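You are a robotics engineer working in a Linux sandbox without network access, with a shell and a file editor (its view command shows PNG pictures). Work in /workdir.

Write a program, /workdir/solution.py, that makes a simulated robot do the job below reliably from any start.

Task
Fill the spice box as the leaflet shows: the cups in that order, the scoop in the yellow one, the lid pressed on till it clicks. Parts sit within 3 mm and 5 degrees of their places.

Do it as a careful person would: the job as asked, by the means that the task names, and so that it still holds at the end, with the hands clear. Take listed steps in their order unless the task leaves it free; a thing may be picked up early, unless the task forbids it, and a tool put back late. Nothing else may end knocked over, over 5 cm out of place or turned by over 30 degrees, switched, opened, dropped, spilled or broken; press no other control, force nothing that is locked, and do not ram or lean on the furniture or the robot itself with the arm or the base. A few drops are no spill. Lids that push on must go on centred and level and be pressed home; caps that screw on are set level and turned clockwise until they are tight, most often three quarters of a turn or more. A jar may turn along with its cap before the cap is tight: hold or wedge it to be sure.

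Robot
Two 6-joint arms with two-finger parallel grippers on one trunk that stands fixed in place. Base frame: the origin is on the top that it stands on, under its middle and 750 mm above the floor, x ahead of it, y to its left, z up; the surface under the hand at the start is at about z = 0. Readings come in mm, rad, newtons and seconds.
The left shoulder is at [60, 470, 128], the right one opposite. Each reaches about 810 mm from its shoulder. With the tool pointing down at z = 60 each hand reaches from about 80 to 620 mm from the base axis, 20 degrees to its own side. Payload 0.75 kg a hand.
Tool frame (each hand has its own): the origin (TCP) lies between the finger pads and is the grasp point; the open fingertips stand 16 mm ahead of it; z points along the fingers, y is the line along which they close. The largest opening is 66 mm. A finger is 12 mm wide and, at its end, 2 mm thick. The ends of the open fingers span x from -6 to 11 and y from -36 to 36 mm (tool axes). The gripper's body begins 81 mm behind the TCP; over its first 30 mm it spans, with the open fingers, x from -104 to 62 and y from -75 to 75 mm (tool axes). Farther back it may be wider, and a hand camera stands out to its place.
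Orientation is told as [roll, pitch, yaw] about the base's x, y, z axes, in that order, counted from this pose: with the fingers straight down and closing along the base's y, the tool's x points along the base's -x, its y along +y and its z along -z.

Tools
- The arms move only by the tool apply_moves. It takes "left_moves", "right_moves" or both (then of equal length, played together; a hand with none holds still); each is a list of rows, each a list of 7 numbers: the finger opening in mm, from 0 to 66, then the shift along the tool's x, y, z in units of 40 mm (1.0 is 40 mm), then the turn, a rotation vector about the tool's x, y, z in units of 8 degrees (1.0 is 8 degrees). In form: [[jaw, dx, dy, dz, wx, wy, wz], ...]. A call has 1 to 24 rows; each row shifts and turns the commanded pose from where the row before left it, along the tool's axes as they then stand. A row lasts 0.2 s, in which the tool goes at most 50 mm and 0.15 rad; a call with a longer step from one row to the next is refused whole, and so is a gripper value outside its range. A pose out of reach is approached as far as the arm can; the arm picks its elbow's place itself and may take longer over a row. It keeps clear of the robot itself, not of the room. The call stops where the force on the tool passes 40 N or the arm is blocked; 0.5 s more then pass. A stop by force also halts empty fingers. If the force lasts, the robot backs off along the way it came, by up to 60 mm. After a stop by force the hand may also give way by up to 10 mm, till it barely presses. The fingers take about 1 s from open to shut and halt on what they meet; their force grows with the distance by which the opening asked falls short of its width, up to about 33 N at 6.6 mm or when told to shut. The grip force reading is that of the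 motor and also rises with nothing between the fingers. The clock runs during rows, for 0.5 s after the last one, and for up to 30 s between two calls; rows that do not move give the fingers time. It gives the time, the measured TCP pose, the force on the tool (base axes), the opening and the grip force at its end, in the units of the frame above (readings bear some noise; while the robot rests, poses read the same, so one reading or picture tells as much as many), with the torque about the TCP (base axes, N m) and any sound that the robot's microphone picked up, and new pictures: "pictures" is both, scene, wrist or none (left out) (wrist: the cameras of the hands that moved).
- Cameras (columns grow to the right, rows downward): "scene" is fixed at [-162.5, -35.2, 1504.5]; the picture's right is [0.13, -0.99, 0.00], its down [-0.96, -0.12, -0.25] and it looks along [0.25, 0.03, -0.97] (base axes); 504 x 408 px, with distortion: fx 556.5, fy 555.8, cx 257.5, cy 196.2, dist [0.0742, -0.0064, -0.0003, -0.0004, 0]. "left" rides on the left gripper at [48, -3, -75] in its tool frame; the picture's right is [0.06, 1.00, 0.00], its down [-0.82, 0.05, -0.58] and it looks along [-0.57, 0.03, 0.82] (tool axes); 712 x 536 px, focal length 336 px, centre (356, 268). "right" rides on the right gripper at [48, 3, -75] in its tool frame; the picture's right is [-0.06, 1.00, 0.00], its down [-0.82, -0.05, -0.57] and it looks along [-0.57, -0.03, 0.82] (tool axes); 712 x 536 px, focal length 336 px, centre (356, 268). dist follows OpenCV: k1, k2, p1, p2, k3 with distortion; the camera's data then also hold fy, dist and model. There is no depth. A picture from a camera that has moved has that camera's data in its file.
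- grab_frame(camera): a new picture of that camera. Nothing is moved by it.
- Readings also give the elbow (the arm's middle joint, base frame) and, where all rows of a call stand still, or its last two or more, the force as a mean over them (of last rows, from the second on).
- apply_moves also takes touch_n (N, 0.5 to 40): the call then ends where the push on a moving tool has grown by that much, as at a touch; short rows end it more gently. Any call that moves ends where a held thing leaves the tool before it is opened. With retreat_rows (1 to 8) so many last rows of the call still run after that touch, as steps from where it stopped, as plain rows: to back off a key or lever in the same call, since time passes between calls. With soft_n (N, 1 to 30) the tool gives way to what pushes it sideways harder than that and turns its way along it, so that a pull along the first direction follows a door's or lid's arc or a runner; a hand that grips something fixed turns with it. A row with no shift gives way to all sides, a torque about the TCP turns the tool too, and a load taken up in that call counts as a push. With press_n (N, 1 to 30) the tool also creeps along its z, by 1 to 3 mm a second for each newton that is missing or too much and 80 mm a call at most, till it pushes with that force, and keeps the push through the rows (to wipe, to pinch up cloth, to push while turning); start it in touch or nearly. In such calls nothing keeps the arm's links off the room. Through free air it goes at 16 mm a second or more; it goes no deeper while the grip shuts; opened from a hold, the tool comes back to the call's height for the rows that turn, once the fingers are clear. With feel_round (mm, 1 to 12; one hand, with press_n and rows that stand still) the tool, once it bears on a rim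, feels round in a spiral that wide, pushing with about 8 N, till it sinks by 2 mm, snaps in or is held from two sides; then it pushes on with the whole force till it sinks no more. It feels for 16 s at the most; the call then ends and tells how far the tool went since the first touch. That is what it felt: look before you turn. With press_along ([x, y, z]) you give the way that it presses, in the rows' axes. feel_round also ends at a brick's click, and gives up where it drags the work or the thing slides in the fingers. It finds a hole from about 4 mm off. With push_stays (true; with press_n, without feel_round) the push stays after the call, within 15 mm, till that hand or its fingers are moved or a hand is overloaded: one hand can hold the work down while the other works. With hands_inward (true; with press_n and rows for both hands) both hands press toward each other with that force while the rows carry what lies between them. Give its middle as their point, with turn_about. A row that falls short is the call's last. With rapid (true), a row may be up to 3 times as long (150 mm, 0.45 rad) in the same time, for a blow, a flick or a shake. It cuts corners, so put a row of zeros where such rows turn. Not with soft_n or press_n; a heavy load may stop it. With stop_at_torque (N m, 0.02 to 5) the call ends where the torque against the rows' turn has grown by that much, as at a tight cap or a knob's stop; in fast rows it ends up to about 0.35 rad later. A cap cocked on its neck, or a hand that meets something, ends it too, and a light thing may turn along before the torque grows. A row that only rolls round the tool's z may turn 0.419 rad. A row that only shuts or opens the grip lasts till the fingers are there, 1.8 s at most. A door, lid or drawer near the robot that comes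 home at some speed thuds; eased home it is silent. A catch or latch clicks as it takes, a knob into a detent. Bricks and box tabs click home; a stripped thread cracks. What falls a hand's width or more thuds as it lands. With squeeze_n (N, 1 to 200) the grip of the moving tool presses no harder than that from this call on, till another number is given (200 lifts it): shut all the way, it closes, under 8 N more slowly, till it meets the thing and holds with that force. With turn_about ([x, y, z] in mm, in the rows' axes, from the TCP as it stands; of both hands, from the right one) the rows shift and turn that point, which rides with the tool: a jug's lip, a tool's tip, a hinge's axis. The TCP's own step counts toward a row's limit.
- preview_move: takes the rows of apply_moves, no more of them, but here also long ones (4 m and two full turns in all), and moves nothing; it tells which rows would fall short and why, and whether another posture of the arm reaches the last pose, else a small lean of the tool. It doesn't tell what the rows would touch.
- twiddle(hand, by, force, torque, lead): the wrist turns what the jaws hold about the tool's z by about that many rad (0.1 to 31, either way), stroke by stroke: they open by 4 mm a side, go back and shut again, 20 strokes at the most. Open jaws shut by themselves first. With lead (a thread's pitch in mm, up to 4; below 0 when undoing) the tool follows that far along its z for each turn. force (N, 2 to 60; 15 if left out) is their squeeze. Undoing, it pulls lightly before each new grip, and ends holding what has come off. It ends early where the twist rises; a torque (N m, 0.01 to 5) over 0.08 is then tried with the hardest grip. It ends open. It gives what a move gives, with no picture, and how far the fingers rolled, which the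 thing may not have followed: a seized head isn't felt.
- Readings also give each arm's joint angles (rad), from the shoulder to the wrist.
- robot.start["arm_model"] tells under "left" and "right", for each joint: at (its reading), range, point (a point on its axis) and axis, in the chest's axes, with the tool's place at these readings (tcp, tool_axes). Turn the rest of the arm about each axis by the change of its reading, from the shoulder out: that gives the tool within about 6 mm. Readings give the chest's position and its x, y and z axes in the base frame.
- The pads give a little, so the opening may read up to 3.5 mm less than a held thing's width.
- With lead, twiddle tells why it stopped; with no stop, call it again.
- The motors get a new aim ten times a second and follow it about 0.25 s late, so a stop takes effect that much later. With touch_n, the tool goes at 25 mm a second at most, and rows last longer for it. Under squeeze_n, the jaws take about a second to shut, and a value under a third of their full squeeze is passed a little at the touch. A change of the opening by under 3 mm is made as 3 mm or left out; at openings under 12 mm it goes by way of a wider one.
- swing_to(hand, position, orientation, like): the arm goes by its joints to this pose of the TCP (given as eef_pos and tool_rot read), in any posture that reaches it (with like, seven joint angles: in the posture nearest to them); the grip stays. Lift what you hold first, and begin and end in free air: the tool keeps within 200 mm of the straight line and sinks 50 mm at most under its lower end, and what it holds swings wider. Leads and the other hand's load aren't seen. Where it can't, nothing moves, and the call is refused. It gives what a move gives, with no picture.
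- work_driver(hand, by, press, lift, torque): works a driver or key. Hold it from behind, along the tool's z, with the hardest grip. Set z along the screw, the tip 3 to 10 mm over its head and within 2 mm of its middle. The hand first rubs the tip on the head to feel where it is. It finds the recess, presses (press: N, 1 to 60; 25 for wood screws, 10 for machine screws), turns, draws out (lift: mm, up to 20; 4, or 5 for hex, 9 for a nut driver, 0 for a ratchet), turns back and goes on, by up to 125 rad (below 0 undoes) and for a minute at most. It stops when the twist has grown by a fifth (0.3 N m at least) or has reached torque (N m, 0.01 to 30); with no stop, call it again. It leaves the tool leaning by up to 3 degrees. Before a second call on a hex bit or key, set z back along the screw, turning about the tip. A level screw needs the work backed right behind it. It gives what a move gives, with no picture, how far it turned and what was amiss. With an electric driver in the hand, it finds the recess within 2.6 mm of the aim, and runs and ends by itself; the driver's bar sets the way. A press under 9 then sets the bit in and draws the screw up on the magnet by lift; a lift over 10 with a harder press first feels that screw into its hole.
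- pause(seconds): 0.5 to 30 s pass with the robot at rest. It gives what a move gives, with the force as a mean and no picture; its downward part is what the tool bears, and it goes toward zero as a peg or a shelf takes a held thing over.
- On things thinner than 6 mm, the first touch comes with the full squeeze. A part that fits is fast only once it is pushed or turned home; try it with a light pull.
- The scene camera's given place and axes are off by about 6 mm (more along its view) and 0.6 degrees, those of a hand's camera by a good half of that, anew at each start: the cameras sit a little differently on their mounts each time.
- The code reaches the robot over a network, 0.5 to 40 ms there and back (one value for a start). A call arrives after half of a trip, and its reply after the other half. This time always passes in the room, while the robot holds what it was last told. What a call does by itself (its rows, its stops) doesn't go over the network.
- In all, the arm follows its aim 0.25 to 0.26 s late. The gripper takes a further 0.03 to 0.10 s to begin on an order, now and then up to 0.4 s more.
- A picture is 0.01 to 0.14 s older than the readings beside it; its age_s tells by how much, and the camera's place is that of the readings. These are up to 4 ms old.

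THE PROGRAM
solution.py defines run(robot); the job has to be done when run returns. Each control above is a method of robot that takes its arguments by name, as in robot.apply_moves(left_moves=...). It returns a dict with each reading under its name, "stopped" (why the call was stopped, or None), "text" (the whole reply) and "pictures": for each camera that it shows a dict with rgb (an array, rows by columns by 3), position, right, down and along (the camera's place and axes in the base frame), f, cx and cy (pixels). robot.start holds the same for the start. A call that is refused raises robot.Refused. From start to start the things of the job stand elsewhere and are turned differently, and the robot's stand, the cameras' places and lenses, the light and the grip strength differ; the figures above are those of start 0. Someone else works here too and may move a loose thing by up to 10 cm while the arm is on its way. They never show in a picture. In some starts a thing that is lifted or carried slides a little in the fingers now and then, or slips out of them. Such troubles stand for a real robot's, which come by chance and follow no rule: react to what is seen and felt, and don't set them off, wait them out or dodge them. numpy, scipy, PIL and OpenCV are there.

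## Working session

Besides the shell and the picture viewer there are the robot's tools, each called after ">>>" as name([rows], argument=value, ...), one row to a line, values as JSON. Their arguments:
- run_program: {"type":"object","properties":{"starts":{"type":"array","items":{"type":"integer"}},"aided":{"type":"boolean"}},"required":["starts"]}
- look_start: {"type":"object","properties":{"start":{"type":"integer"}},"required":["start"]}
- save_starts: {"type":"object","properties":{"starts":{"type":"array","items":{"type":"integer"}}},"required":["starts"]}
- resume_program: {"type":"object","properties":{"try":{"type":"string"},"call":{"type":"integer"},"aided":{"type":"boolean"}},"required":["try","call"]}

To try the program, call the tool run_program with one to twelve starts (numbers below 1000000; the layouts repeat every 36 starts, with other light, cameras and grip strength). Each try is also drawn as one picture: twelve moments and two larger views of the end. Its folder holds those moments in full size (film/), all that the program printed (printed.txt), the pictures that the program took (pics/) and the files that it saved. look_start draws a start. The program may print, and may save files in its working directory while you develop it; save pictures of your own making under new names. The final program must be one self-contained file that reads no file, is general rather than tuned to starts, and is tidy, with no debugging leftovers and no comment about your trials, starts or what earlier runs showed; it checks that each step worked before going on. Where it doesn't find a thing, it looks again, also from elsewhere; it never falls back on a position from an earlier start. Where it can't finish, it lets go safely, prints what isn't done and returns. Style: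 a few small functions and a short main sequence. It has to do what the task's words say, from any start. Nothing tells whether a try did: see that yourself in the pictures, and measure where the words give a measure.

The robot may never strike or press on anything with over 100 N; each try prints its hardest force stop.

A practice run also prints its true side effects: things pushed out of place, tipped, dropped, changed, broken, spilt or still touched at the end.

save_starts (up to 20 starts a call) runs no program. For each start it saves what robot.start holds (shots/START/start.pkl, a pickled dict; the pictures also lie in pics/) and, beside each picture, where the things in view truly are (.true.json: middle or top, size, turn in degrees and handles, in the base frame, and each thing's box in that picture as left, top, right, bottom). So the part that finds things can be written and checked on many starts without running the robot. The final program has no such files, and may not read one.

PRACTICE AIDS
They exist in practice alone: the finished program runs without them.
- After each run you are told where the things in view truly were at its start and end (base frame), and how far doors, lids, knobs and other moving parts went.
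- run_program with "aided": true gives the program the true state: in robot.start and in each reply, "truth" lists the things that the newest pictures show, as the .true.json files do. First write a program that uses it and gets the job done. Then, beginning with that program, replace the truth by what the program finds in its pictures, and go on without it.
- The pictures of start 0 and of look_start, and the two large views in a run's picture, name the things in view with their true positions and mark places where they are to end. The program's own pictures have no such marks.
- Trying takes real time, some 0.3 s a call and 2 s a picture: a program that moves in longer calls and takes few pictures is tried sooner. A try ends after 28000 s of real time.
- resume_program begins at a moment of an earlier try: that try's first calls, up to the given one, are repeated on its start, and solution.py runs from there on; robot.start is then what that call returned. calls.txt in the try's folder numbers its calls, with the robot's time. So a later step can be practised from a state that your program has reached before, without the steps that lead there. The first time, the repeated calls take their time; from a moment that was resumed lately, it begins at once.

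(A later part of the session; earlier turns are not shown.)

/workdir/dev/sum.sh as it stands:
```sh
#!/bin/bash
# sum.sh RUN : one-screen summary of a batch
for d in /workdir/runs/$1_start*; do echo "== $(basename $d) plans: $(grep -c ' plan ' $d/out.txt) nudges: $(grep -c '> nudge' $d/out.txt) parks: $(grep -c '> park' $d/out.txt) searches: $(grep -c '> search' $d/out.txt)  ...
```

```bash
cd /workdir; dev/sum.sh 022 | grep -v "start49\|force on the tool" | cut -c1-200; grep -n -A34 "> put_in scoop" runs/022_start49/out.txt | cut -c1-190
```

```text
== 022_start38 plans: 10 nudges: 0 parks: 0 searches: 1 snap at: press 16 snap
 259 #134 PRINT cardamom: stopped in row 9 (right hand): the held thing left the tool; the commanded pose is now the measured one
 656 #417 END turm[ 0. -1.] card[-0.4 0.6] salt[-0.6 0.6] chil[-0.2 -1.] cumi[-0.6 -0.6] must[-0.4 1.4] lent[-0.8 1.] scoo[0. 0.] yaw -91 lid[0. 0.]
== 022_start41 plans: 11 nudges: 0 parks: 1 searches: 0 snap at: press 20 snap
 722 #499 END turm[ 2. -1.] card[ 1.6 -1.4] salt[ 1.4 -0.4] chil[-0.2 1.] cumi[-0.6 0.4] must[-0.4 -0.6] lent[-0.8 -1.] scoo[-2. 0.] yaw -90 lid[0. 0.]
== 022_start42 plans: 9 nudges: 0 parks: 0 searches: 0 snap at: press 28 snap
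 650 #410 END turm[-1. 0.] card[-1.4 -0.4] salt[-0.6 -0.4] chil[-1.2 1.] cumi[0.4 0.4] must[ 0.6 -0.6] lent[-0.8 -0.] scoo[-1. 0.] yaw -90 lid[0. 0.]
 931 #660 PRINT Stopped: the scoop could not be put in its place. Not done: scoop, lid.
 939 #664 END turm[ 1. -1.] card[-0.4 -0.4] salt[ 0.4 -0.4] chil[ 0.8 -1.] cumi[ 1.4 -0.6] must[-0.4 -0.6] lent[-0.8 -1.]
== 022_start59 plans: 10 nudges: 0 parks: 0 searches: 1 snap at: press 16 snap
 310 #187 PRINT salt: stopped in row 7 (right hand): the held thing left the tool; the commanded pose is now the measured one
 657 #438 END turm[1. 0.] card[0.6 0.6] salt[-0.6 0.6] chil[0.8 0.] cumi[ 0.4 -0.6] must[-0.4 -0.6] lent[-0.8 -1.] scoo[0. 1.] yaw -89 lid[0. 0.]
== 022_start61 plans: 9 nudges: 0 parks: 0 searches: 0 snap at: press 24 snap
 651 #435 END turm[-1. 0.] card[0.6 0.6] salt[-0.6 0.6] chil[-0.2 0.] cumi[0.4 0.4] must[0.6 0.4] lent[-0.8 -0.] scoo[0. 1.] yaw -90 lid[0. 0.]
== 022_start62 plans: 10 nudges: 0 parks: 0 searches: 1 snap at: press 16 snap
 617 #404 END turm[ 0. -1.] card[-1.4 0.6] salt[-0.6 -0.4] chil[-1.2 -1.] cumi[0.4 0.4] must[-0.4 0.4] lent[-0.8 -0.] scoo[ 0. -1.] yaw -91 lid[0. 0.]
== 022_start63 plans: 11 nudges: 0 parks: 0 searches: 2 snap at: press 12 snap
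 212 #110 PRINT turmeric: stopped in row 7 (right hand): the held thing left the tool; the commanded pose is now the measured one
 640 #420 END turm[ 0. -1.] card[-0.4 0.6] salt[-0.6 -0.4] chil[0.8 0.] cumi[ 0.4 -0.6] must[ 0.6 -0.6] lent[-0.8 1.] scoo[1. 0.] yaw -90 lid[0. 0.]
== 022_start66 plans: 9 nudges: 0 parks: 0 searches: 0 snap at: press 16 snap
 618 #399 END turm[0. 0.] card[ 0.6 -1.4] salt[-0.6 -0.4] chil[-0.2 0.] cumi[-0.6 -0.6] must[-0.4 -0.6] lent[-1.8 -0.] scoo[ 0. -2.] yaw -89 lid[0. 0.]
== 022_start69 plans: 10 nudges: 1 parks: 1 searches: 0 snap at: press 20 snap
 682 #439 END turm[0. 0.] card[0.6 0.6] salt[ 1.4 -0.4] chil[ 1.8 -1.] cumi[ 1.4 -0.6] must[-0.4 -0.6] lent[ 1.2 -1.] scoo[0. 1.] yaw -91 lid[0. 0.]
== 022_start70 plans: 9 nudges: 3 parks: 0 searches: 0 snap at: press 16 snap
 660 #436 END turm[ 1. -1.] card[ 1.6 -0.4] salt[ 1.4 -0.4] chil[-0.2 1.] cumi[-0.6 1.4] must[-0.4 -0.6] lent[-0.8 -2.] scoo[1. 0.] yaw -89 lid[0. 0.]
== 022_start71 plans: 9 nudges: 0 parks: 0 searches: 0 snap at: press 12 snap
 671 #435 END turm[ 1. -2.] card[ 0.6 -0.4] salt[-0.6 -0.4] chil[0.8 0.] cumi[0.4 0.4] must[ 0.6 -0.6] lent[-0.8 -1.] scoo[ 0. -2.] yaw -90 lid[0. 0.]
423: 540 #358  > put_in scoop
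424- 540 #358   plan scoop cost 5.1 right lean 24 flip False yaws [-21. -90.] from [ 195. -455.    0.] to [316. -23.  31.]
425- 540 #358   > approach scoop
426- 546 #360    follow  l 25 [388.9 441.1 247.6] e [ 0.2 -0.1 -2.4] x [ 0 -3 -5  0  4  3] ++--++ F [-8.9, -0.8, -6.2]
427- 550 #361    follow  r 12 [ 209.6 -458.9  110. ] e [ 0.5  1.1 -0. ] x [-8 -1  1  0  2 -6] --++-+ F [7.1, 0.7, 1.0]
428- 551 #363    look view 55 right
429- 551 #363    note scoo[3.7 2.2] yaw -21.0/-20.0
430- 554 #364    follow  r 8 [ 209.2 -459.6   48. ] e [0.8 0.4 5.6] x [ -4  21   7   2 -19 -30] -+++-- F [1.9, 1.3, 28.7]
431- 555 #366    look view 56 right
432- 555 #366    note scoo[4.1 2.1] yaw -21.0/-20.0
433- 557 #367    grip (24.0,) gap 24.0 0.0 [ 207.9 -459.8   43.4] F [0.6, -0.6, 4.8]
434- 558 #368    follow ~ r 2 [ 207.9 -458.6   40.8] e [-0.7  1.5  5.4] x [ -1  24   4  -6 -28 -22] -+++-- F [-7.5, 4.2, 33.7]
435- 559 #369    !! stopped stopped in row 2 (right hand): the force on the tool passed its limit at 50 N (the readings are from after the stop); the commanded pose is now the measured one
436- 559 #369   PRINT scoop: stopped in row 2 (right hand): the force on the tool passed its limit at 50 N (the readings are from after the stop); the commanded pose is now the measured one
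437- 559 #369   plan scoop cost 5.2 right lean 24 flip False yaws [-21. -90.] from [ 195. -455.    0.] to [316. -23.  31.]
438- 559 #369   > approach scoop
439- 561 #370    follow  r 7 [ 206.4 -459.6  105.2] e [-1.5 -1.6  0.2] x [ 7 14 -8  3  4 18] +---++ F [1.7, 1.0, -7.0]
440- 563 #371    grip (66,) gap 66.0 0.1 [ 207.  -459.7  106.5] F [3.2, 0.2, -5.7]
441- 565 #373    follow  r 2 [ 207.6 -459.9  109.6] e [-1.1  0.2 -0.4] x [-3  5 -5  1  2 -3] ++--+- F [-5.9, -0.1, -2.0]
442- 566 #375    look view 57 right
443- 566 #375    note scoo[3.9 2.1] yaw -21.1/-20.0
444- 569 #376    follow  r 8 [ 208.8 -460.    48.6] e [0.4 0.2 6.2] x [ -4  26   6   3 -21 -36] -+++-- F [-2.2, 0.0, 33.5]
445- 570 #378    look view 58 right
446- 570 #378    note scoo[3.9 2.2] yaw -21.1/-20.0
447- 572 #379    grip (24.0,) gap 24.4 0.5 [ 208.3 -459.2   43.6] F [-0.2, 1.5, 8.9]
448- 573 #380    follow ~ r 2 [ 208.6 -459.7   35.2] e [ 0.3  0.3 -0.4] x [-2 -1  3 -5 -5 -5] -++--- F [-0.2, 1.4, 8.1]
449- 574 #381    follow ~ r 2 [ 207.3 -460.7   29.6] e [-1.1 -1.   2.3] x [  3  12   1  -3 -14 -17] -+++-- F [-4.2, 1.7, 23.6]
450- 576 #382    !! stopped stopped in row 3 (right hand): the force on the tool passed its limit at 46 N (the readings are from after the stop); the commanded pose is now the measured one
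451- 576 #382   PRINT scoop: stopped in row 3 (right hand): the force on the tool passed its limit at 46 N (the readings are from after the stop); the commanded pose is now the measured one
452- 576 #382   plan scoop cost 5.3 right lean 24 flip False yaws [-21. -90.] from [ 195. -455.    0.] to [316. -23.  31.]
453- 576 #382   > approach scoop
454- 578 #383    follow  r 9 [ 207.6 -462.2  105.6] e [ 0.7 -1.   0.6] x [ 8  8 -1 -1  5 24] +---++ F [0.6, -2.2, -6.6]
455- 580 #384    grip (66,) gap 66.0 0.1 [ 208.1 -461.9  106.6] F [2.3, -0.7, -5.0]
456- 582 #386    follow  r 2 [ 207.7 -460.3  109.6] e [-0.7 -0.3 -0.4] x [ 2  6 -5  0  4 -4] ++-++- F [-6.6, -1.1, -2.2]
457- 583 #388    look view 59 right
```

```bash
cd /workdir && cat src/p1_head.py src/p2_arm.py
```

```text
"""Fill the spice box as its leaflet shows, then press the lid on.

The hand cameras survey the table; the rims seen in those pictures also calibrate both arms.
Each part is then found again, picked, lined up with the box by eye, set down and inspected.
Lengths are in mm, angles in rad, and places in the robot's base frame.
"""
from collections import namedtuple
from itertools import product

import cv2
import numpy as np
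from scipy.spatial.transform import Rotation

UP = np.array([0., 0., 1.])
TOOL_DOWN = np.diag([-1., 1., -1.])

# The leaflet: the cups in their order, each with its bearing (degrees) from the box's middle.
SLOTS = {'turmeric': None, 'cardamom': -120, 'salt': -60, 'chilli': 0, 'cumin': 60, 'mustard': 120, 'lentil': 180}
RING_RADIUS = 57.25
SCOOP_YAW = -np.pi / 2
SEAT = {'cup': 4., 'scoop': 31., 'lid': 34.}      # height of a part's foot in the filled box

# Circular edges of each kind of part, as (radius, half width, height above its foot).
RIMS = {'cup': [(27., .75, 40.)], 'box': [(87.3, .75, 45.3)], 'lid': [(92.25, 0., 14.3), (78., 0., 14.3)]}
SIZE = {'cup': (28., 40.), 'box': (89., 46.), 'lid': (92.5, 36.), 'scoop': (23., 10.)}      # radius, height

# Colour of each spice against the steel top: log red/green, log green/blue, log brightness.
SPICES = {'turmeric': (.32, .98, -.1), 'cardamom': (-.12, .54, -.1), 'salt': (.02, .02, 0.), 'chilli': (.86, .08, -.8),
          'cumin': (.26, .32, -.4), 'mustard': (.06, -.01, -1.), 'lentil': (.58, .55, -.3)}

Pose = namedtuple('Pose', 'place yaw')      # place of a part's foot; yaw is None where any way round will do


class Trouble(Exception):
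    """A step went wrong; it may be tried again."""


class OutOfReach(Trouble):
    """The arm can't get to a pose."""


class Failure(Exception):
    """The job can't be finished."""


def kind_of(name):
    return 'cup' if name in SLOTS else name


# ---------------------------------------------------------------- geometry

def about_z(a):
    return np.array([[np.cos(a), -np.sin(a), 0], [np.sin(a), np.cos(a), 0], [0, 0, 1]])


def about_y(a):
    return np.array([[np.cos(a), 0, np.sin(a)], [0, 1, 0], [-np.sin(a), 0, np.cos(a)]])


def turn(vector):
    return cv2.Rodrigues(np.asarray(vector, float))[0]


def turn_between(axes, other):
    """The rotation vector, in the first axes, that takes them to the other."""
    return Rotation.from_matrix(axes.T @ other).as_rotvec()


def tool_axes(yaw, lean):
    """Fingers down, camera looking toward yaw, the gripper's body leaning that way by lean."""
    return about_z(yaw) @ about_y(lean) @ TOOL_DOWN


def heading(a):
    return np.array([np.cos(a), np.sin(a), 0.])


def wrap(a):
    return (a + np.pi) % (2 * np.pi) - np.pi


def at_height(p, z):
    return np.array([p[0], p[1], z], float)


def apart(p, q):
    return np.hypot(p[0] - q[0], p[1] - q[1])


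UPPER_ARM, FOREARM, HAND = np.array([59.55, 0., 300.]), 300., 199.7


def forward(q):
    """Tool place (from the shoulder) and axes at the joint angles q."""
    upper = about_z(q[0]) @ about_y(q[1])
    fore = upper @ about_y(q[2])
    axes = fore @ about_z(q[3]) @ about_y(q[4]) @ about_z(q[5])
    return upper @ UPPER_ARM + FOREARM * fore[:, 2] + HAND * axes[:, 2], axes


def inverse(place, axes):
    """Joint angles, elbow up, for a tool place (from the shoulder) and axes."""
    wrist = place - HAND * axes[:, 2]
    length, crank = np.linalg.norm(UPPER_ARM), np.arctan2(UPPER_ARM[0], UPPER_ARM[2])
    bend = np.arccos(np.clip((wrist @ wrist - length ** 2 - FOREARM ** 2) / (2 * length * FOREARM), -1, 1))
    waist = np.arctan2(wrist[1], wrist[0])
    shoulder = (np.arctan2(np.hypot(*wrist[:2]), wrist[2]) - crank
                - np.arctan2(FOREARM * np.sin(bend), length + FOREARM * np.cos(bend)))
    rest = (about_z(waist) @ about_y(shoulder + bend + crank)).T @ axes
    return np.array([waist, shoulder, bend + crank, np.arctan2(rest[1, 2], rest[0, 2]),
                     np.arccos(np.clip(rest[2, 2], -1, 1)), np.arctan2(rest[2, 1], -rest[2, 0])])

# ---------------------------------------------------------------- arms

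STIFFNESS = np.array([450, 450, 220, 60, 60, 60])      # of the joints, in N m per rad


def lead(q, way):
    """How far the command has to be ahead of the joints for them to go this way against weight and friction."""
    reach = np.hypot(*forward(q)[0][:2])
    sag, friction = np.array([[0, -4 - .048 * reach, -3, 0, 0, 0], [2.5, 6 + .028 * reach, 4, 2, 2, 2]]) / 1e3
    return sag + friction * way


class Arm:
    """One arm: its readings, its calibration, and moves that allow for the friction in its joints."""

    def __init__(self, robot, name):
        self.robot, self.name, self.reading = robot, name, robot.start
        self.side = 1 if name == 'left' else -1
        self.shoulder = np.array([60., 470. * self.side, 128.])
        self.errors = np.zeros(15)
        (place, axes), (eye, eye_axes) = self.read_pose(), camera_pose(robot.start['pictures'][name])
        self.mount = axes.T @ (eye - place), axes.T @ eye_axes
        self.aim, self.aim_sure = self.joints(), False      # the joints' command
        self.way = np.zeros(6)                              # which way each joint was last sent
        self.opening, self.held_width, self.heard = 66., None, ''

    def read(self, key):
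        return self.reading[f'{self.name}_{key}']

    def read_pose(self):
        return np.array(self.read('eef_pos')), Rotation.from_euler('xyz', self.read('tool_rot')).as_matrix() @ TOOL_DOWN

    def joints(self):
        """The joint readings, refined by the pose reading."""
        q = np.delete(self.read('joint angles'), 2) * [-self.side, 1, 1, -self.side, 1, -self.side]
        (place, axes), (read_place, read_axes) = forward(q), self.read_pose()

        def change(other_place, other_axes):
            return np.r_[(other_place - place) / .12, turn_between(axes, other_axes) / 6e-4]

        jacobian = np.array([change(*forward(q + step)) * 1e4 for step in np.eye(6) / 1e4])
        return q + np.linalg.solve(jacobian @ jacobian.T + np.eye(6) / 4.5e-4 ** 2,
                                   jacobian @ change(read_place - self.shoulder, read_axes))

    def pose(self, q=None):
        """Where the tool truly is, now or at the joint readings q."""
        place, axes = forward((self.joints() if q is None else q) + self.errors[:6])
        return place + self.shoulder + self.errors[6:9], axes

    def point(self, ahead, q=None):
        """Where a point given in tool axes is."""
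        place, axes = self.pose(q)
        return place + axes @ ahead

    def solve(self, place, axes):
        return inverse(place - self.shoulder - self.errors[6:9], axes) - self.errors[:6]

    def camera(self, q, errors):
        place, axes = forward(q + errors[:6])
        eye = place + self.shoulder + errors[6:9] + axes @ (self.mount[0] + errors[9:12])
        return eye, axes @ turn(errors[12:]) @ self.mount[1]

    def look(self):
        self.reading = self.robot.pause(seconds=.5)
        return View(self, self.robot.grab_frame(camera=self.name)['pictures'][self.name])

    def rows(self, aim):
        """Rows that take the command to the joint angles aim."""
        (start, axes), (end, end_axes) = forward(self.aim), forward(aim)
        self.aim, spin = aim, turn_between(axes, end_axes)
        n = int(max(np.linalg.norm(end - start) / 49, np.linalg.norm(spin) / .148)) + 1
        return [[self.opening, *(end - start) @ axes @ turn(spin * k / n) / (40 * n), *np.degrees(spin) / (8 * n)]
                for k in range(n)]

    def play(self, rows, wait=1, **options):
        """Run rows; raises Trouble at a stop or when the held part is gone."""
        rows = np.array(rows + [[self.opening] + [0] * 6] * wait, float).tolist()
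        for first in range(0, len(rows), 24):
            self.reading = self.robot.apply_moves(**{f'{self.name}_moves': rows[first:first + 24]}, **options)
            self.heard += str(self.reading.get('heard') or '')
            lost = self.held_width is not None and self.read('finger_gap') < self.held_width - 3.5
            if self.reading['stopped'] or lost or any('out of reach' in key for key in self.reading):
                self.aim, self.aim_sure = self.joints(), False
                self.held_width = None if lost or 'left the tool' in str(self.reading['stopped']) else self.held_width
                if self.reading['stopped'] or lost:
                    raise Trouble(self.reading['stopped'] or 'the part slipped out')
                raise OutOfReach('the arm does not get there')

    def follow(self, path, insist=False):
        """Go through the joint angles of path; with insist, the command keeps what it was ahead beyond the usual."""
        q, rows = self.joints(), []
        extra = (self.aim - q - lead(q, self.way)) * insist
        for goal in path:
            way = np.where(np.abs(goal - q) > 5e-4, np.sign(goal - q), self.way)
            extra[1] *= way[1] == self.way[1]
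            q, self.way = goal, way
            rows += self.rows(goal + lead(goal, way) + extra)
        self.play(rows)

    def path(self, place, axes, count=None, bulge=0., timing=1., step=30.):
        """Joint angles along a line to a pose; bulge bends it sideways, and timing above 1 turns the tool late."""
        here, start, end = self.pose()[0], self.joints(), self.solve(place, axes)
        way = place - here
        count = count or int(1.4 * max((np.linalg.norm(way) + abs(bulge)) / step, np.abs(end - start).max() / .14)) + 2
        aside = np.cross(UP, way) / (np.hypot(*way[:2]) + 1e-6)
        path = []
        for done in np.sin(np.linspace(0, np.pi / 2, count + 1)[1:]) ** 2:
            turned = done ** timing if timing >= 1 else 1 - (1 - done) ** (1 / timing)
            point = here + way * done + aside * bulge * np.sin(np.pi * done)
            path.append(self.solve(point, self.pose(start + (end - start) * turned)[1]))
        return path

    def move(self, place, axes, step=30.):
        self.follow(self.path(place, axes, step=step))

    def rise(self, height, step=15.):
        place, axes = self.pose()
        self.move(place + height * UP, axes, step)

    def glide(self, goal, axes, ahead=np.zeros(3), level=.7, high=1., step=8.):
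        """Take the point ahead (tool axes) to goal in short, corrected steps; gives False if something is in the way.

        It goes down only while it is over the goal, and leaves small corrections to the elbow and the wrist.
        """
        for _ in range(10 + int(abs(goal[2] - self.point(ahead)[2]) / step * 2)):
            q = self.joints()
            here = self.point(ahead, q)
            miss, pressed = goal - here, here[2] - self.point(ahead, self.aim - lead(q, self.way))[2]
            off = np.hypot(*miss[:2])
            if pressed > 7 and self.aim_sure:
                self.follow([q])
                break
            if off < level and abs(miss[2]) < high:
                break
            miss[:2] *= off > level / 2
            miss[2] = np.clip(miss[2], -step * (off < 2 * level), step) * (abs(miss[2]) >= high)
            change = self.solve(here + miss - axes @ ahead, axes) - q
            change *= np.abs(change) > [.005, .012 * (change[1] * self.way[1] < 0), 9, 9, 9, .01]
            jacobian = np.array([self.point(ahead, q + joint) - here for joint in np.eye(6) / 1e3]).T * 1e3
            change[2:5] = np.linalg.solve(jacobian[:, 2:5], miss - jacobian @ change)
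            self.follow([q + change / 2, q + change], insist=True)
        return self.point(ahead)[2] < goal[2] + 3 + high

    def press(self, q, force):
        """Lean down with about this force on what the tool touches at the joint angles q."""
        here = self.pose(q)[0]
        levers = np.array([here[2] - self.pose(q + joint)[0][2] for joint in np.eye(6) / 1e3])
        self.way[1:3] = 1
        self.play(self.rows(q + lead(q, self.way) + force * levers / STIFFNESS), 3)

    def grip(self, opening, squeeze=200):
        self.opening, self.held_width, self.heard = opening, None, ''
        self.play([], 2, squeeze_n=squeeze)

    def renew_aim(self):
        """After a stop the command is only roughly known; this sets it outright. For free air only."""
        if self.aim_sure:
            return
        aim = self.joints() + lead(self.joints(), 0)
        place, axes = forward(aim)
        try:
            self.reading = self.robot.swing_to(
                hand=self.name, position=(place + self.shoulder).tolist(), like=self.read('joint angles'),
                orientation=Rotation.from_matrix(axes @ TOOL_DOWN).as_euler('xyz').tolist())
            self.aim, self.aim_sure = aim, True
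        except self.robot.Refused:
            pass
```

```bash
cd /workdir && cat src/p3_view.py
```

```text
# ---------------------------------------------------------------- pictures

# Outline of one finger as the hand camera sees it (tool axes, y from the pad).
FINGER = np.array([[-9, 0, -58], [-7, -.5, 17], [8, -.5, 17], [8, 4, 17], [17, 24, -30], [17, 150, -30], [-9, 150, -58]])
Outline = namedtuple('Outline', 'points across width')
Fit = namedtuple('Fit', 'place turned score seen pixels used weights')


class View:
    """A hand camera's picture, placed by its arm's present calibration."""

    def __init__(self, arm, picture):
        self.arm, self.q, self.gap = arm, arm.joints(), arm.read('finger_gap')
        self.rgb, self.f, self.middle = picture['rgb'], picture['f'], np.array([picture['cx'], picture['cy']]) - .5
        self.update()

    def update(self):
        """Place the camera, and mark as free what the fingers don't cover."""
        self.place, self.axes = self.arm.camera(self.q, self.arm.errors)
        place, axes = self.arm.pose(self.q)
        free = np.ones(self.rgb.shape[:2], np.uint8)
        for side in (1, -1):
            finger = self.project(place + (FINGER + [0, self.gap / 2, 0]) * [1, side, 1] @ axes.T)
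            cv2.fillPoly(free, [finger.astype(np.int32)], 0)
        self.free = cv2.erode(free, np.ones((7, 7)), borderValue=0)
        self.white = np.median(self.rgb[::4, ::4][self.free[::4, ::4] > 0], axis=0)

    def project(self, points):
        local = (points - self.place) @ self.axes
        return local[..., :2] / np.maximum(local[..., 2:], 1e-3) * self.f + self.middle

    def rays(self, pixels):
        return np.c_[(pixels - self.middle) / self.f, np.ones(len(pixels))]

    def sample(self, image, pixels, mode=cv2.INTER_LINEAR):
        return cv2.remap(image, np.atleast_3d(pixels).reshape(len(pixels), -1, 2).astype(np.float32), None, mode)

    def shows(self, points):
        return self.sample(self.free, self.project(points), cv2.INTER_NEAREST).squeeze() > 0

    def hide(self, points):
        """Leave out what lies behind a solid with these corners."""
        cv2.fillConvexPoly(self.free, cv2.convexHull(self.project(points).clip(-1e4, 1e4).astype(np.int32)), 0)

    def tint(self, colours):
        """Colours in the terms of SPICES."""
        red, green, blue = np.moveaxis(np.log((colours + 8.) / (self.white + 8.)), -1, 0)
        return np.stack([red - green, green - blue, green], -1)

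    def plan(self, centre, half, step):
        """The picture redrawn as a level square round centre: colours, places and what is in sight."""
        ticks = np.arange(-half, half + step / 2, step)
        places = centre + np.stack(np.meshgrid(ticks, ticks, 0., indexing='ij'), -1)[:, :, 0]
        steep = np.hypot(*(places - self.place)[..., :2].T).T < 2 * (self.place[2] - centre[2])
        return self.sample(self.rgb, self.project(places)).astype(np.float32), places, self.shows(places) & steep


def camera_pose(picture):
    axes = Rotation.from_matrix(np.c_[picture['right'], picture['down'], picture['along']]).as_matrix()
    return np.array(picture['position'], float), axes


def outline(*parts):
    """Points round the rims of (kind, place) parts."""
    points, across, width = [], [], []
    for kind, place in parts:
        for radius, half, height in RIMS[kind]:
            out = np.array([heading(a) for a in np.linspace(0, 2 * np.pi, 48 if kind == 'cup' else 96, endpoint=False)])
            points.append(place + radius * out + height * UP)
            across.append(out)
            width.append(np.full(len(out), half))
    return Outline(np.vstack(points), np.vstack(across), np.concatenate(width))


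def scoop_outline(yaw):
    """Points round the scoop's bowl and along its handle, which points toward yaw."""
    bowl = np.array([heading(a) for a in np.linspace(.7, 2 * np.pi - .7, 40)])
    sides = [([x, 4 * side, 7.5], [0, side, 0]) for x in np.linspace(1, 19, 14) for side in (1, -1)]
    points, across = np.array(sides + [([21.5, y, 7.5], [1, 0, 0]) for y in np.linspace(-2, 2, 8)]).transpose(1, 0, 2)
    points, across = np.vstack([[-12.5, 0, 10] + 10 * bowl, points]), np.vstack([bowl, across])
    return Outline(points @ about_z(yaw).T, across @ about_z(yaw).T, np.zeros(len(points)))


def lookup(table, offsets):
    """Row by row, the table's value so many pixels from its middle (two columns a pixel)."""
    column = np.clip(2 * offsets + table.shape[1] // 2, 0, table.shape[1] - 1.001)
    low, rows = column.astype(int), np.arange(len(table))
    return table[rows, low] + (table[rows, low + 1] - table[rows, low]) * (column - low)


def rim_evidence(view, pixels, normals, half_width, reach):
    """For each pixel, how much the picture looks like a rim at each offset along its normal."""
    offsets = np.arange(-reach - 4, reach + 4.1, .5)
    lines = pixels[:, None] + normals[:, None] * offsets[:, None]
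    beside = normals[:, None, ::-1] * [-1, 1]
    colours = sum(view.sample(view.rgb, lines + k * beside, cv2.INTER_CUBIC).astype(float) for k in range(-2, 3)) / 5
    slope = 2 * np.sqrt((np.gradient(colours, axis=1) ** 2).mean(-1))
    offsets = offsets[8:-8]
    inner, outer = (lookup(slope, offsets[:, None] + k * half_width).T for k in (-1, 1))
    sharp = np.sqrt(inner) + np.sqrt(outer) + 2 * (inner * outer) ** .25
    return offsets, (inner / (inner + 8) + outer / (outer + 8)) / 2, sharp


def guesses(offsets, evidence, jacobian, prior):
    """The most promising moves of an outline, from random samples of the evidence's peaks."""
    smooth = cv2.GaussianBlur(evidence, (0, 1), offsets[-1] / 15 + .5)
    smooth -= cv2.blur(smooth, (21, 1))
    smooth[:, [0, -1]] = 0
    peaks = np.where((smooth > np.roll(smooth, 1, 1)) & (smooth >= np.roll(smooth, -1, 1)), smooth.clip(0), 0) ** 2 + 1e-12
    freedom = max(2, (np.abs(jacobian).max(0) > .5).sum())
    drawn = np.random.default_rng(0).choice(peaks.size, (600, freedom), p=peaks.ravel() / peaks.sum())
    rows, columns = np.unravel_index(drawn, peaks.shape)
    part = jacobian[rows].transpose(0, 2, 1)
    moves = np.linalg.solve(part @ jacobian[rows] + np.eye(len(prior)) / 2,
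                            part @ offsets[columns][..., None] - prior[:, None] / 2)[..., 0]
    moves[0] = 0
    merit = lookup(smooth, moves @ jacobian.T).mean(1) - .002 * ((moves + prior) ** 2).sum(1)
    return moves[np.argsort(-merit)[:6]]


def polish(move, offsets, evidence, sharp, jacobian, prior):
    """Pull a guess onto the nearest rim points; gives its merit, the move, the points' offsets and weights."""
    rows = np.arange(len(sharp))
    for scale in (1.5, 1., 1.):
        near = np.exp(-(offsets - (jacobian @ move)[:, None]) ** 2 / (8 * scale ** 2))
        k = np.argmax(sharp * near, 1).clip(2, len(offsets) - 3)
        k += np.sign(sharp[rows, k + 1] - sharp[rows, k - 1]).astype(int) * (
            np.maximum(sharp[rows, k + 1], sharp[rows, k - 1]) > sharp[rows, k])
        before, top, after = sharp[rows, k - 1], sharp[rows, k], sharp[rows, k + 1]
        found = offsets[k] + np.clip((after - before) / np.maximum(2 * top - after - before, 1e-6), -1, 1) / 4
        for _ in range(3):
            weights = evidence[rows, k] ** 2 / (1 + ((found - jacobian @ move) / (.4 * scale)) ** 2)
            move = np.linalg.solve(jacobian.T * weights @ jacobian + np.eye(len(move)) / 10,
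                                   jacobian.T * weights @ found - prior / 10)
    agreed = evidence[rows, k] / (1 + ((found - jacobian @ move) / .7) ** 2)
    return agreed.mean() - .004 * ((move + prior) ** 2).sum(), move, found, weights


def fit(view, shape, place, spread, reach=8):
    """Match an outline near place; spread is how far it may shift (level, up), tip and turn."""
    spread, state = np.array(spread, float)[[0, 0, 1, 2, 2, 3]], np.zeros(6)
    pivot = shape.points.mean(0)

    def drawn(state, nudge=0.):
        move = state * spread
        return view.project((shape.points + nudge - pivot) @ turn(move[3:]).T + pivot + place + move[:3])

    for window in (reach, 4):
        pixels = drawn(state)
        normals = (drawn(state, np.cross(UP, shape.across)) - pixels)[:, ::-1] * [1, -1]
        normals /= np.linalg.norm(normals, axis=1, keepdims=True) + 1e-9
        scale = np.abs(((drawn(state, shape.across) - pixels) * normals).sum(1))
        half_width = np.where(shape.width > 0, np.hypot(scale * shape.width, .6), 0).clip(0, 3.9)
        seen = view.sample(view.free, pixels, cv2.INTER_NEAREST).ravel() > 0
        if seen.sum() < 16:
            return Fit(place, np.zeros(3), 0., 0., None, None, None)
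        jacobian = np.array([((drawn(state + d) - pixels) * normals).sum(1) * 1e3 for d in np.eye(6) / 1e3]).T[seen]
        offsets, evidence, sharp = rim_evidence(view, pixels[seen], normals[seen], half_width[seen], window)
        starts = guesses(offsets, evidence, jacobian, state) if window > 4 else [np.zeros(6)]
        score, move, found, weights = max((polish(m, offsets, evidence, sharp, jacobian, state) for m in starts),
                                          key=lambda result: result[0])
        state = state + move
    shift, turned = np.split(state * spread, 2)
    return Fit(place + shift + pivot - turn(turned) @ pivot, turned, score, seen.mean(),
               pixels[seen] + normals[seen] * found[:, None], seen, np.sqrt(weights) * scale[seen])


def ring_peaks(view, kind, floor):
    """Places at height floor where the picture has edges like the rims of this kind of part."""
    height = floor + RIMS[kind][0][2]
    drop = view.place[2] - height
    step = drop / (190 if kind == 'cup' else 120)
    colours, places, seen = view.plan(at_height(view.place + .7 * drop * view.axes[:, 2], height), 1.4 * drop, step)
    colours = cv2.GaussianBlur(colours, (0, 0), .7)
    slope = np.gradient(colours, axis=0) + 1j * np.gradient(colours, axis=1)
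    doubled = (slope ** 2).mean(-1)
    seen = cv2.erode(seen.astype(np.float32), np.ones((3, 3)))
    edges = doubled / (np.abs(doubled) + 12) * seen
    ticks = np.arange(-(RIMS[kind][0][0] // step) - 4, RIMS[kind][0][0] // step + 5) * step
    spoke = ticks[:, None] + 1j * ticks
    band = sum(np.exp(-((np.abs(spoke) - radius) / step) ** 2) for radius, _, _ in RIMS[kind])
    kernel = band / band.sum() * np.exp(2j * np.angle(spoke))
    match = cv2.filter2D(edges.real, -1, kernel.real) + cv2.filter2D(edges.imag, -1, kernel.imag)
    match /= np.maximum(cv2.filter2D(seen, -1, np.abs(kernel), borderType=cv2.BORDER_CONSTANT), .6)
    peaks = (match == cv2.dilate(match, np.ones((21, 21)))) & (match > .2)
    return [at_height(p, floor) for p in places[peaks][np.argsort(-match[peaks])[:9 if kind == 'cup' else 2]]]


def spice_in(view, match):
    """The spice whose colour fills a matched rim, if any."""
    middle = view.project(match.place + 40 * UP)
    inside = middle + (match.pixels - middle) * np.linspace(.2, .8, 5)[:, None, None]
    tint = view.tint(np.median(view.sample(view.rgb, inside).reshape(-1, 3), axis=0))
    misfit = {name: np.linalg.norm((tint - colour) * [1, 1, .2]) for name, colour in SPICES.items()}
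    name = min(misfit, key=misfit.get)
    return name if misfit[name] < .25 else None


def scoop_blobs(view, floor):
    """Poses of red-brown patches of the scoop's size and shape, for a scoop lying at height floor."""
    drop = view.place[2] - floor - 5
    step = drop / 300
    colours, places, seen = view.plan(at_height(view.place + .5 * drop * view.axes[:, 2], floor + 5), 1.2 * drop, step)
    tint = view.tint(cv2.GaussianBlur(colours, (0, 0), .8))
    wood = (tint[..., 0] - .6 * tint[..., 1] > .12) & seen
    count, labels, stats, _ = cv2.connectedComponentsWithStats(wood.astype(np.uint8))
    for label in range(1, count):
        if not 330 < stats[label, cv2.CC_STAT_AREA] * step ** 2 < 950:
            continue
        points = places[labels == label][:, :2]
        axis = np.linalg.eigh(np.cov(points.T))[1][:, 1]
        along = (points - points.mean(0)) @ axis
        if (along ** 3).sum() < 0:
            axis, along = -axis, -along
        if 37 < np.ptp(along) < 56 and np.ptp(points @ [-axis[1], axis[0]]) < 32:
            middle = points.mean(0) + axis * (along.max() + along.min()) / 2
            yield Pose(at_height(middle, floor), np.arctan2(axis[1], axis[0]))


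Sighting = namedtuple('Sighting', 'name pose view match')


def sight(view, kind, floor=0., spread=(4, 2.5, .01, 0), least=.52):
    """The parts of one kind that a picture shows standing at height floor."""
    if kind == 'scoop':
        for pose in scoop_blobs(view, floor):
            match = fit(view, scoop_outline(pose.yaw), pose.place, (1.5, .2, 0, .05), 5)
            if match.score > least and match.seen > .7:
                yield Sighting(kind, Pose(match.place, pose.yaw + match.turned[2]), view, match)
        return
    for place in ring_peaks(view, kind, floor):
        match = fit(view, outline((kind, np.zeros(3))), place, spread, 7 if kind == 'cup' else 14)
        if match.score > least and match.seen > (.65 if kind == 'cup' else .5):
            name = spice_in(view, match) if kind == 'cup' else kind
            if name:
                yield Sighting(name, Pose(match.place, None), view, match)


def sight_all(view, wanted=None):
    """All parts that a picture shows on the table, and those of the wanted one's kind in the box."""
    floors = [(kind, 0.) for kind in SIZE] + [(kind, z) for kind, z in SEAT.items() if kind == kind_of(wanted)]
    return [s for kind, floor in floors for s in sight(view, kind, floor, least={'cup': .45, 'scoop': .33}.get(kind, .52))]


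def track(view, name, pose):
    """A part's pose, if the picture shows it close to where it is expected."""
    kind = kind_of(name)
    if kind == 'scoop':
        poses = [s.pose for s in sight(view, kind, pose.place[2], least=.27)]
        return next((found for found in poses if apart(found.place, pose.place) < 12), None)
    match = fit(view, outline((kind, np.zeros(3))), pose.place, (2, .7, 0, 0), 12)
    if match.score > .31 and match.seen > .45 and (kind != 'cup' or spice_in(view, match) == name):
        return Pose(match.place, pose.yaw)


def agreeing(sightings, name, within):
    """The best supported group of one part's sightings that lie close together."""
    own = [s for s in sightings if s.name == name]
    groups = [[s for s in own if apart(s.pose.place, seed.pose.place) < within] for seed in own]
    return max(groups, key=lambda group: sum((s.match.score - .25) ** 2 for s in group), default=[])


# ---------------------------------------------------------------- calibration

# What each of an arm's errors is expected to be within: joint zeros, base shift, camera shift, camera turn.
ERROR_SPREAD = np.array([.025, .008, .008, .05, .025, .05, 5, 5, 1.5, 3, 3, 3, .005, .005, .005])


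def rim_misses(sighting, shape, errors, centre):
    """By how many pixels the rim points of a sighting miss the outline round centre."""
    view, match = sighting.view, sighting.match
    eye, axes = view.arm.camera(view.q, errors)
    rays, model = view.rays(match.pixels) @ axes.T, centre + shape.points[match.used]
    points = eye + rays * (model[:, 2:] - eye[2]) / rays[:, 2:]
    return ((points - model) * shape.across[match.used]).sum(1) * match.weights


def calibrate(arms, groups):
    """Set both arms' errors so that all sightings of each part agree with one rim standing on the table."""
    shapes = [outline((kind_of(group[0].name), np.zeros(3))) for group in groups]
    centres = [np.median([s.pose.place[:2] for s in group], axis=0) for group in groups]
    state = np.concatenate([arm.errors for arm in arms] + centres)
    prior = np.concatenate([ERROR_SPREAD ** -2] * 2 + [np.full(2 * len(groups), 1e-9)])
    for scale in (30, 15, 8, 4, 2, 1, 1, 1):
        matrix, slope = np.diag(prior), prior * state
        for k, group in enumerate(groups):
            for sighting in group:
                own = np.r_[15 * arms.index(sighting.view.arm) + np.arange(15), 30 + 2 * k, 31 + 2 * k]
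                misses, *shifted = [rim_misses(sighting, shapes[k], x[:15], at_height(x[15:], 0))
                                    for x in state[own] + 1e-5 * np.eye(18, 17, -1)]
                jacobian = (shifted - misses) * 1e5
                weight = 12 / len(misses) / (1 + (misses ** 2).mean() / scale ** 2) ** 2
                matrix[np.ix_(own, own)] += weight * jacobian @ jacobian.T
                slope[own] += weight * jacobian @ misses
        state -= np.linalg.solve(matrix, slope)
    arms[0].errors, arms[1].errors = state[:15], state[15:30]
```

```bash
cd /workdir && cat src/p4_plan.py
```

```text
# ---------------------------------------------------------------- planning

Grasp = namedtuple('Grasp', 'arm kind lean flip')
Plan = namedtuple('Plan', 'cost grasp pick_yaw put_yaw target')

# For each kind of grasp ('ends' is along the scoop, 'rim' inside a cup): the opening on the way there and on the part,
# the height of the fingertips above the part's foot, and the squeeze in N.
OPENING = {'cup': 66., 'scoop': 24., 'ends': 58., 'lid': 48., 'rim': 28.}
GRIP_WIDTH = {'cup': 54.6, 'scoop': 7.2, 'ends': 44., 'lid': 23., 'rim': 44.}
TIP_HEIGHT = {'cup': 29., 'scoop': 1.5, 'ends': 1.5, 'lid': 21.5, 'rim': 34.}
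SQUEEZE = {'cup': 20, 'scoop': 20, 'ends': 14, 'lid': 200}
CARRY_HEIGHT = 66.      # of a carried part's foot
# The camera mast and the arms' bases, as upright cylinders (x, y, radius, height).
ROBOT = [(0, 0, 48, 70), (0, 0, 34, 2000), (60, 470, 118, 76), (60, -470, 118, 76), (60, 470, 55, 400), (60, -470, 55, 400)]


def grasp_pose(grasp, place, yaw):
    """The tool's pose on a part with its foot at place. Cups are held off centre, to clear their neighbours."""
    slant = np.tan(grasp.lean)
    ahead = {'cup': 3 if grasp.flip else -3 - 9 * slant, 'lid': -5 * slant, 'rim': 1}.get(grasp.kind, 0)
    tips = place + ahead * heading(yaw) + (TIP_HEIGHT[grasp.kind] + 4 * slant) * UP
    if grasp.kind == 'scoop':
        tips += (8 + 8 * abs(np.sin(grasp.flip))) * heading(yaw - grasp.flip)
    axes = tool_axes(yaw, grasp.lean)
    return tips - 16 * axes[:, 2], axes


def hand_points(opening):
    """Corners of the fingers, the camera and the gripper's body, in tool axes."""
    pad = opening / 2
    half = [(x, pad + y, z) for y, z, xs in ((3, 16, (-7, 7)), (18, -8, (-10, 12)), (45, -28, (-15, 20))) for x in xs]
    half += [(70, 20, -62)] + [(x, y, -81) for x in (-104, -50, 5, 62) for y in (0, 40, 75)]
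    return np.array(half + [(x, -y, z) for x, y, z in half], float)


def strain(arm, place, axes, hand, obstacles, back):
    """How awkward a tool pose is: 0 with room to spare; above about 10 something is at its limit or touches."""
    q, points = arm.solve(place, axes), place + hand @ axes.T
    level = np.hypot(points[:, :1] - obstacles[:, 0], points[:, 1:2] - obstacles[:, 1]) - obstacles[:, 2]
    clearance = np.maximum(level, points[:, 2:] - obstacles[:, 3]).min()
    elbow_out = arm.side * np.sin(q[0]) * (300 * np.sin(q[1]) - 25)
    behind = (points[:, 0] - .577 * points[:, 2]).max() - max(back, place[0] - 10)      # toward the leaning leaflet
    stretch = np.linalg.norm(place - HAND * axes[:, 2] - arm.shoulder)
    excess = [(stretch - 580) / 5, (abs(q[5]) - 2.75) / .05, (q[4] - 2.) / .04, (.6 - q[4]) / .05,
              (elbow_out - 90) / 6, (20 - clearance) / 6, behind / 12]
    return (np.maximum(excess, 0) ** 2).sum() + 100 * (stretch > 599)


def best_yaw(grasp, pose, obstacles, back):
    """The least awkward way to stand on a part at pose and to lift it from there: (cost, yaw)."""
    yaws = np.radians(np.arange(0, 360, 15)) if pose.yaw is None else [pose.yaw + grasp.flip]
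    hand, choices = hand_points(OPENING[grasp.kind]), []
    for yaw in yaws:
        low = grasp_pose(grasp, pose.place, yaw)
        high = grasp_pose(grasp, at_height(pose.place, CARRY_HEIGHT), yaw)
        cost = max(strain(grasp.arm, *tool, hand, obstacles, back) for tool in (low, high))
        choices.append((cost + .05 * abs(grasp.arm.solve(*low)[5]), yaw))
    return min(choices)


def grasps(arms, kind, source, target):
    """The ways to hold a part between two poses; there are more of them for a move on the open table."""
    on_table = source.place[2] == target.place[2] == 0
    holds = [(kind, 0)] + [(kind, np.pi)] * (source.yaw is not None or target.yaw is not None)
    if kind == 'scoop' and on_table:
        holds += [('ends' if abs(flip) == 90 else kind, np.radians(flip)) for flip in range(-150, 151, 60)]
    for arm, lean, (hold, flip) in product(arms, np.radians([0, 12, 24, 36][:3 + on_table]), holds):
        if max(apart(source.place, arm.shoulder), apart(target.place, arm.shoulder)) < 590 + HAND * np.sin(lean):
            yield Grasp(arm, hold, lean, flip)


def direct_plan(choices, source, target, obstacles, back, lean_cost=6):
    """The best of some grasps to take a part from source to target with, given the obstacles at each."""
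    plans = [Plan(np.inf, None, 0, 0, target)]
    for grasp in choices:
        (pick, pick_yaw), (put, put_yaw) = (best_yaw(grasp, *end, back) for end in zip((source, target), obstacles))
        cost = pick + put + lean_cost * grasp.lean + .4 * grasp.flip * (grasp.kind == 'cup') + 4 * abs(np.sin(grasp.flip))
        plans.append(Plan(cost, grasp, pick_yaw, put_yaw, target))
    return min(plans, key=lambda plan: plan.cost)


def free_spots(kind, obstacles, back):
    """Clear places on the table, between the robot and the leaflet, where a part may be parked."""
    room = SIZE[kind][0]
    for x, y in product(np.arange(60 + room, back - room, 35), np.arange(-315, 386, 35)):
        if (np.hypot(x - obstacles[:, 0], y - obstacles[:, 1]) - obstacles[:, 2]).min() > room + (15 if kind == 'lid' else 30):
            yield np.array([x, y, 0.])


def best_route(arm, place, axes, obstacles, back, load=None):
    """A path to a pose that keeps the hand clear, and a load of this radius from passing over things."""
    hand, routes = hand_points(66), []
    for bulge, timing in product((0, 40, -40, 90, -90), (1, 3, 1 / 3)):
        cost = abs(bulge) / 60 + .3 * (timing != 1)
        for q in arm.path(place, axes, 14, bulge, timing):
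            point, its_axes = arm.pose(q)
            cost += strain(arm, point, its_axes, hand, obstacles, back) / 3
            if load:
                cost += (np.hypot(*(obstacles[:, :2] - point[:2]).T) < obstacles[:, 2] + load + 10).sum()
        routes.append((cost, bulge, timing))
    return arm.path(place, axes, None, *min(routes)[1:])
```

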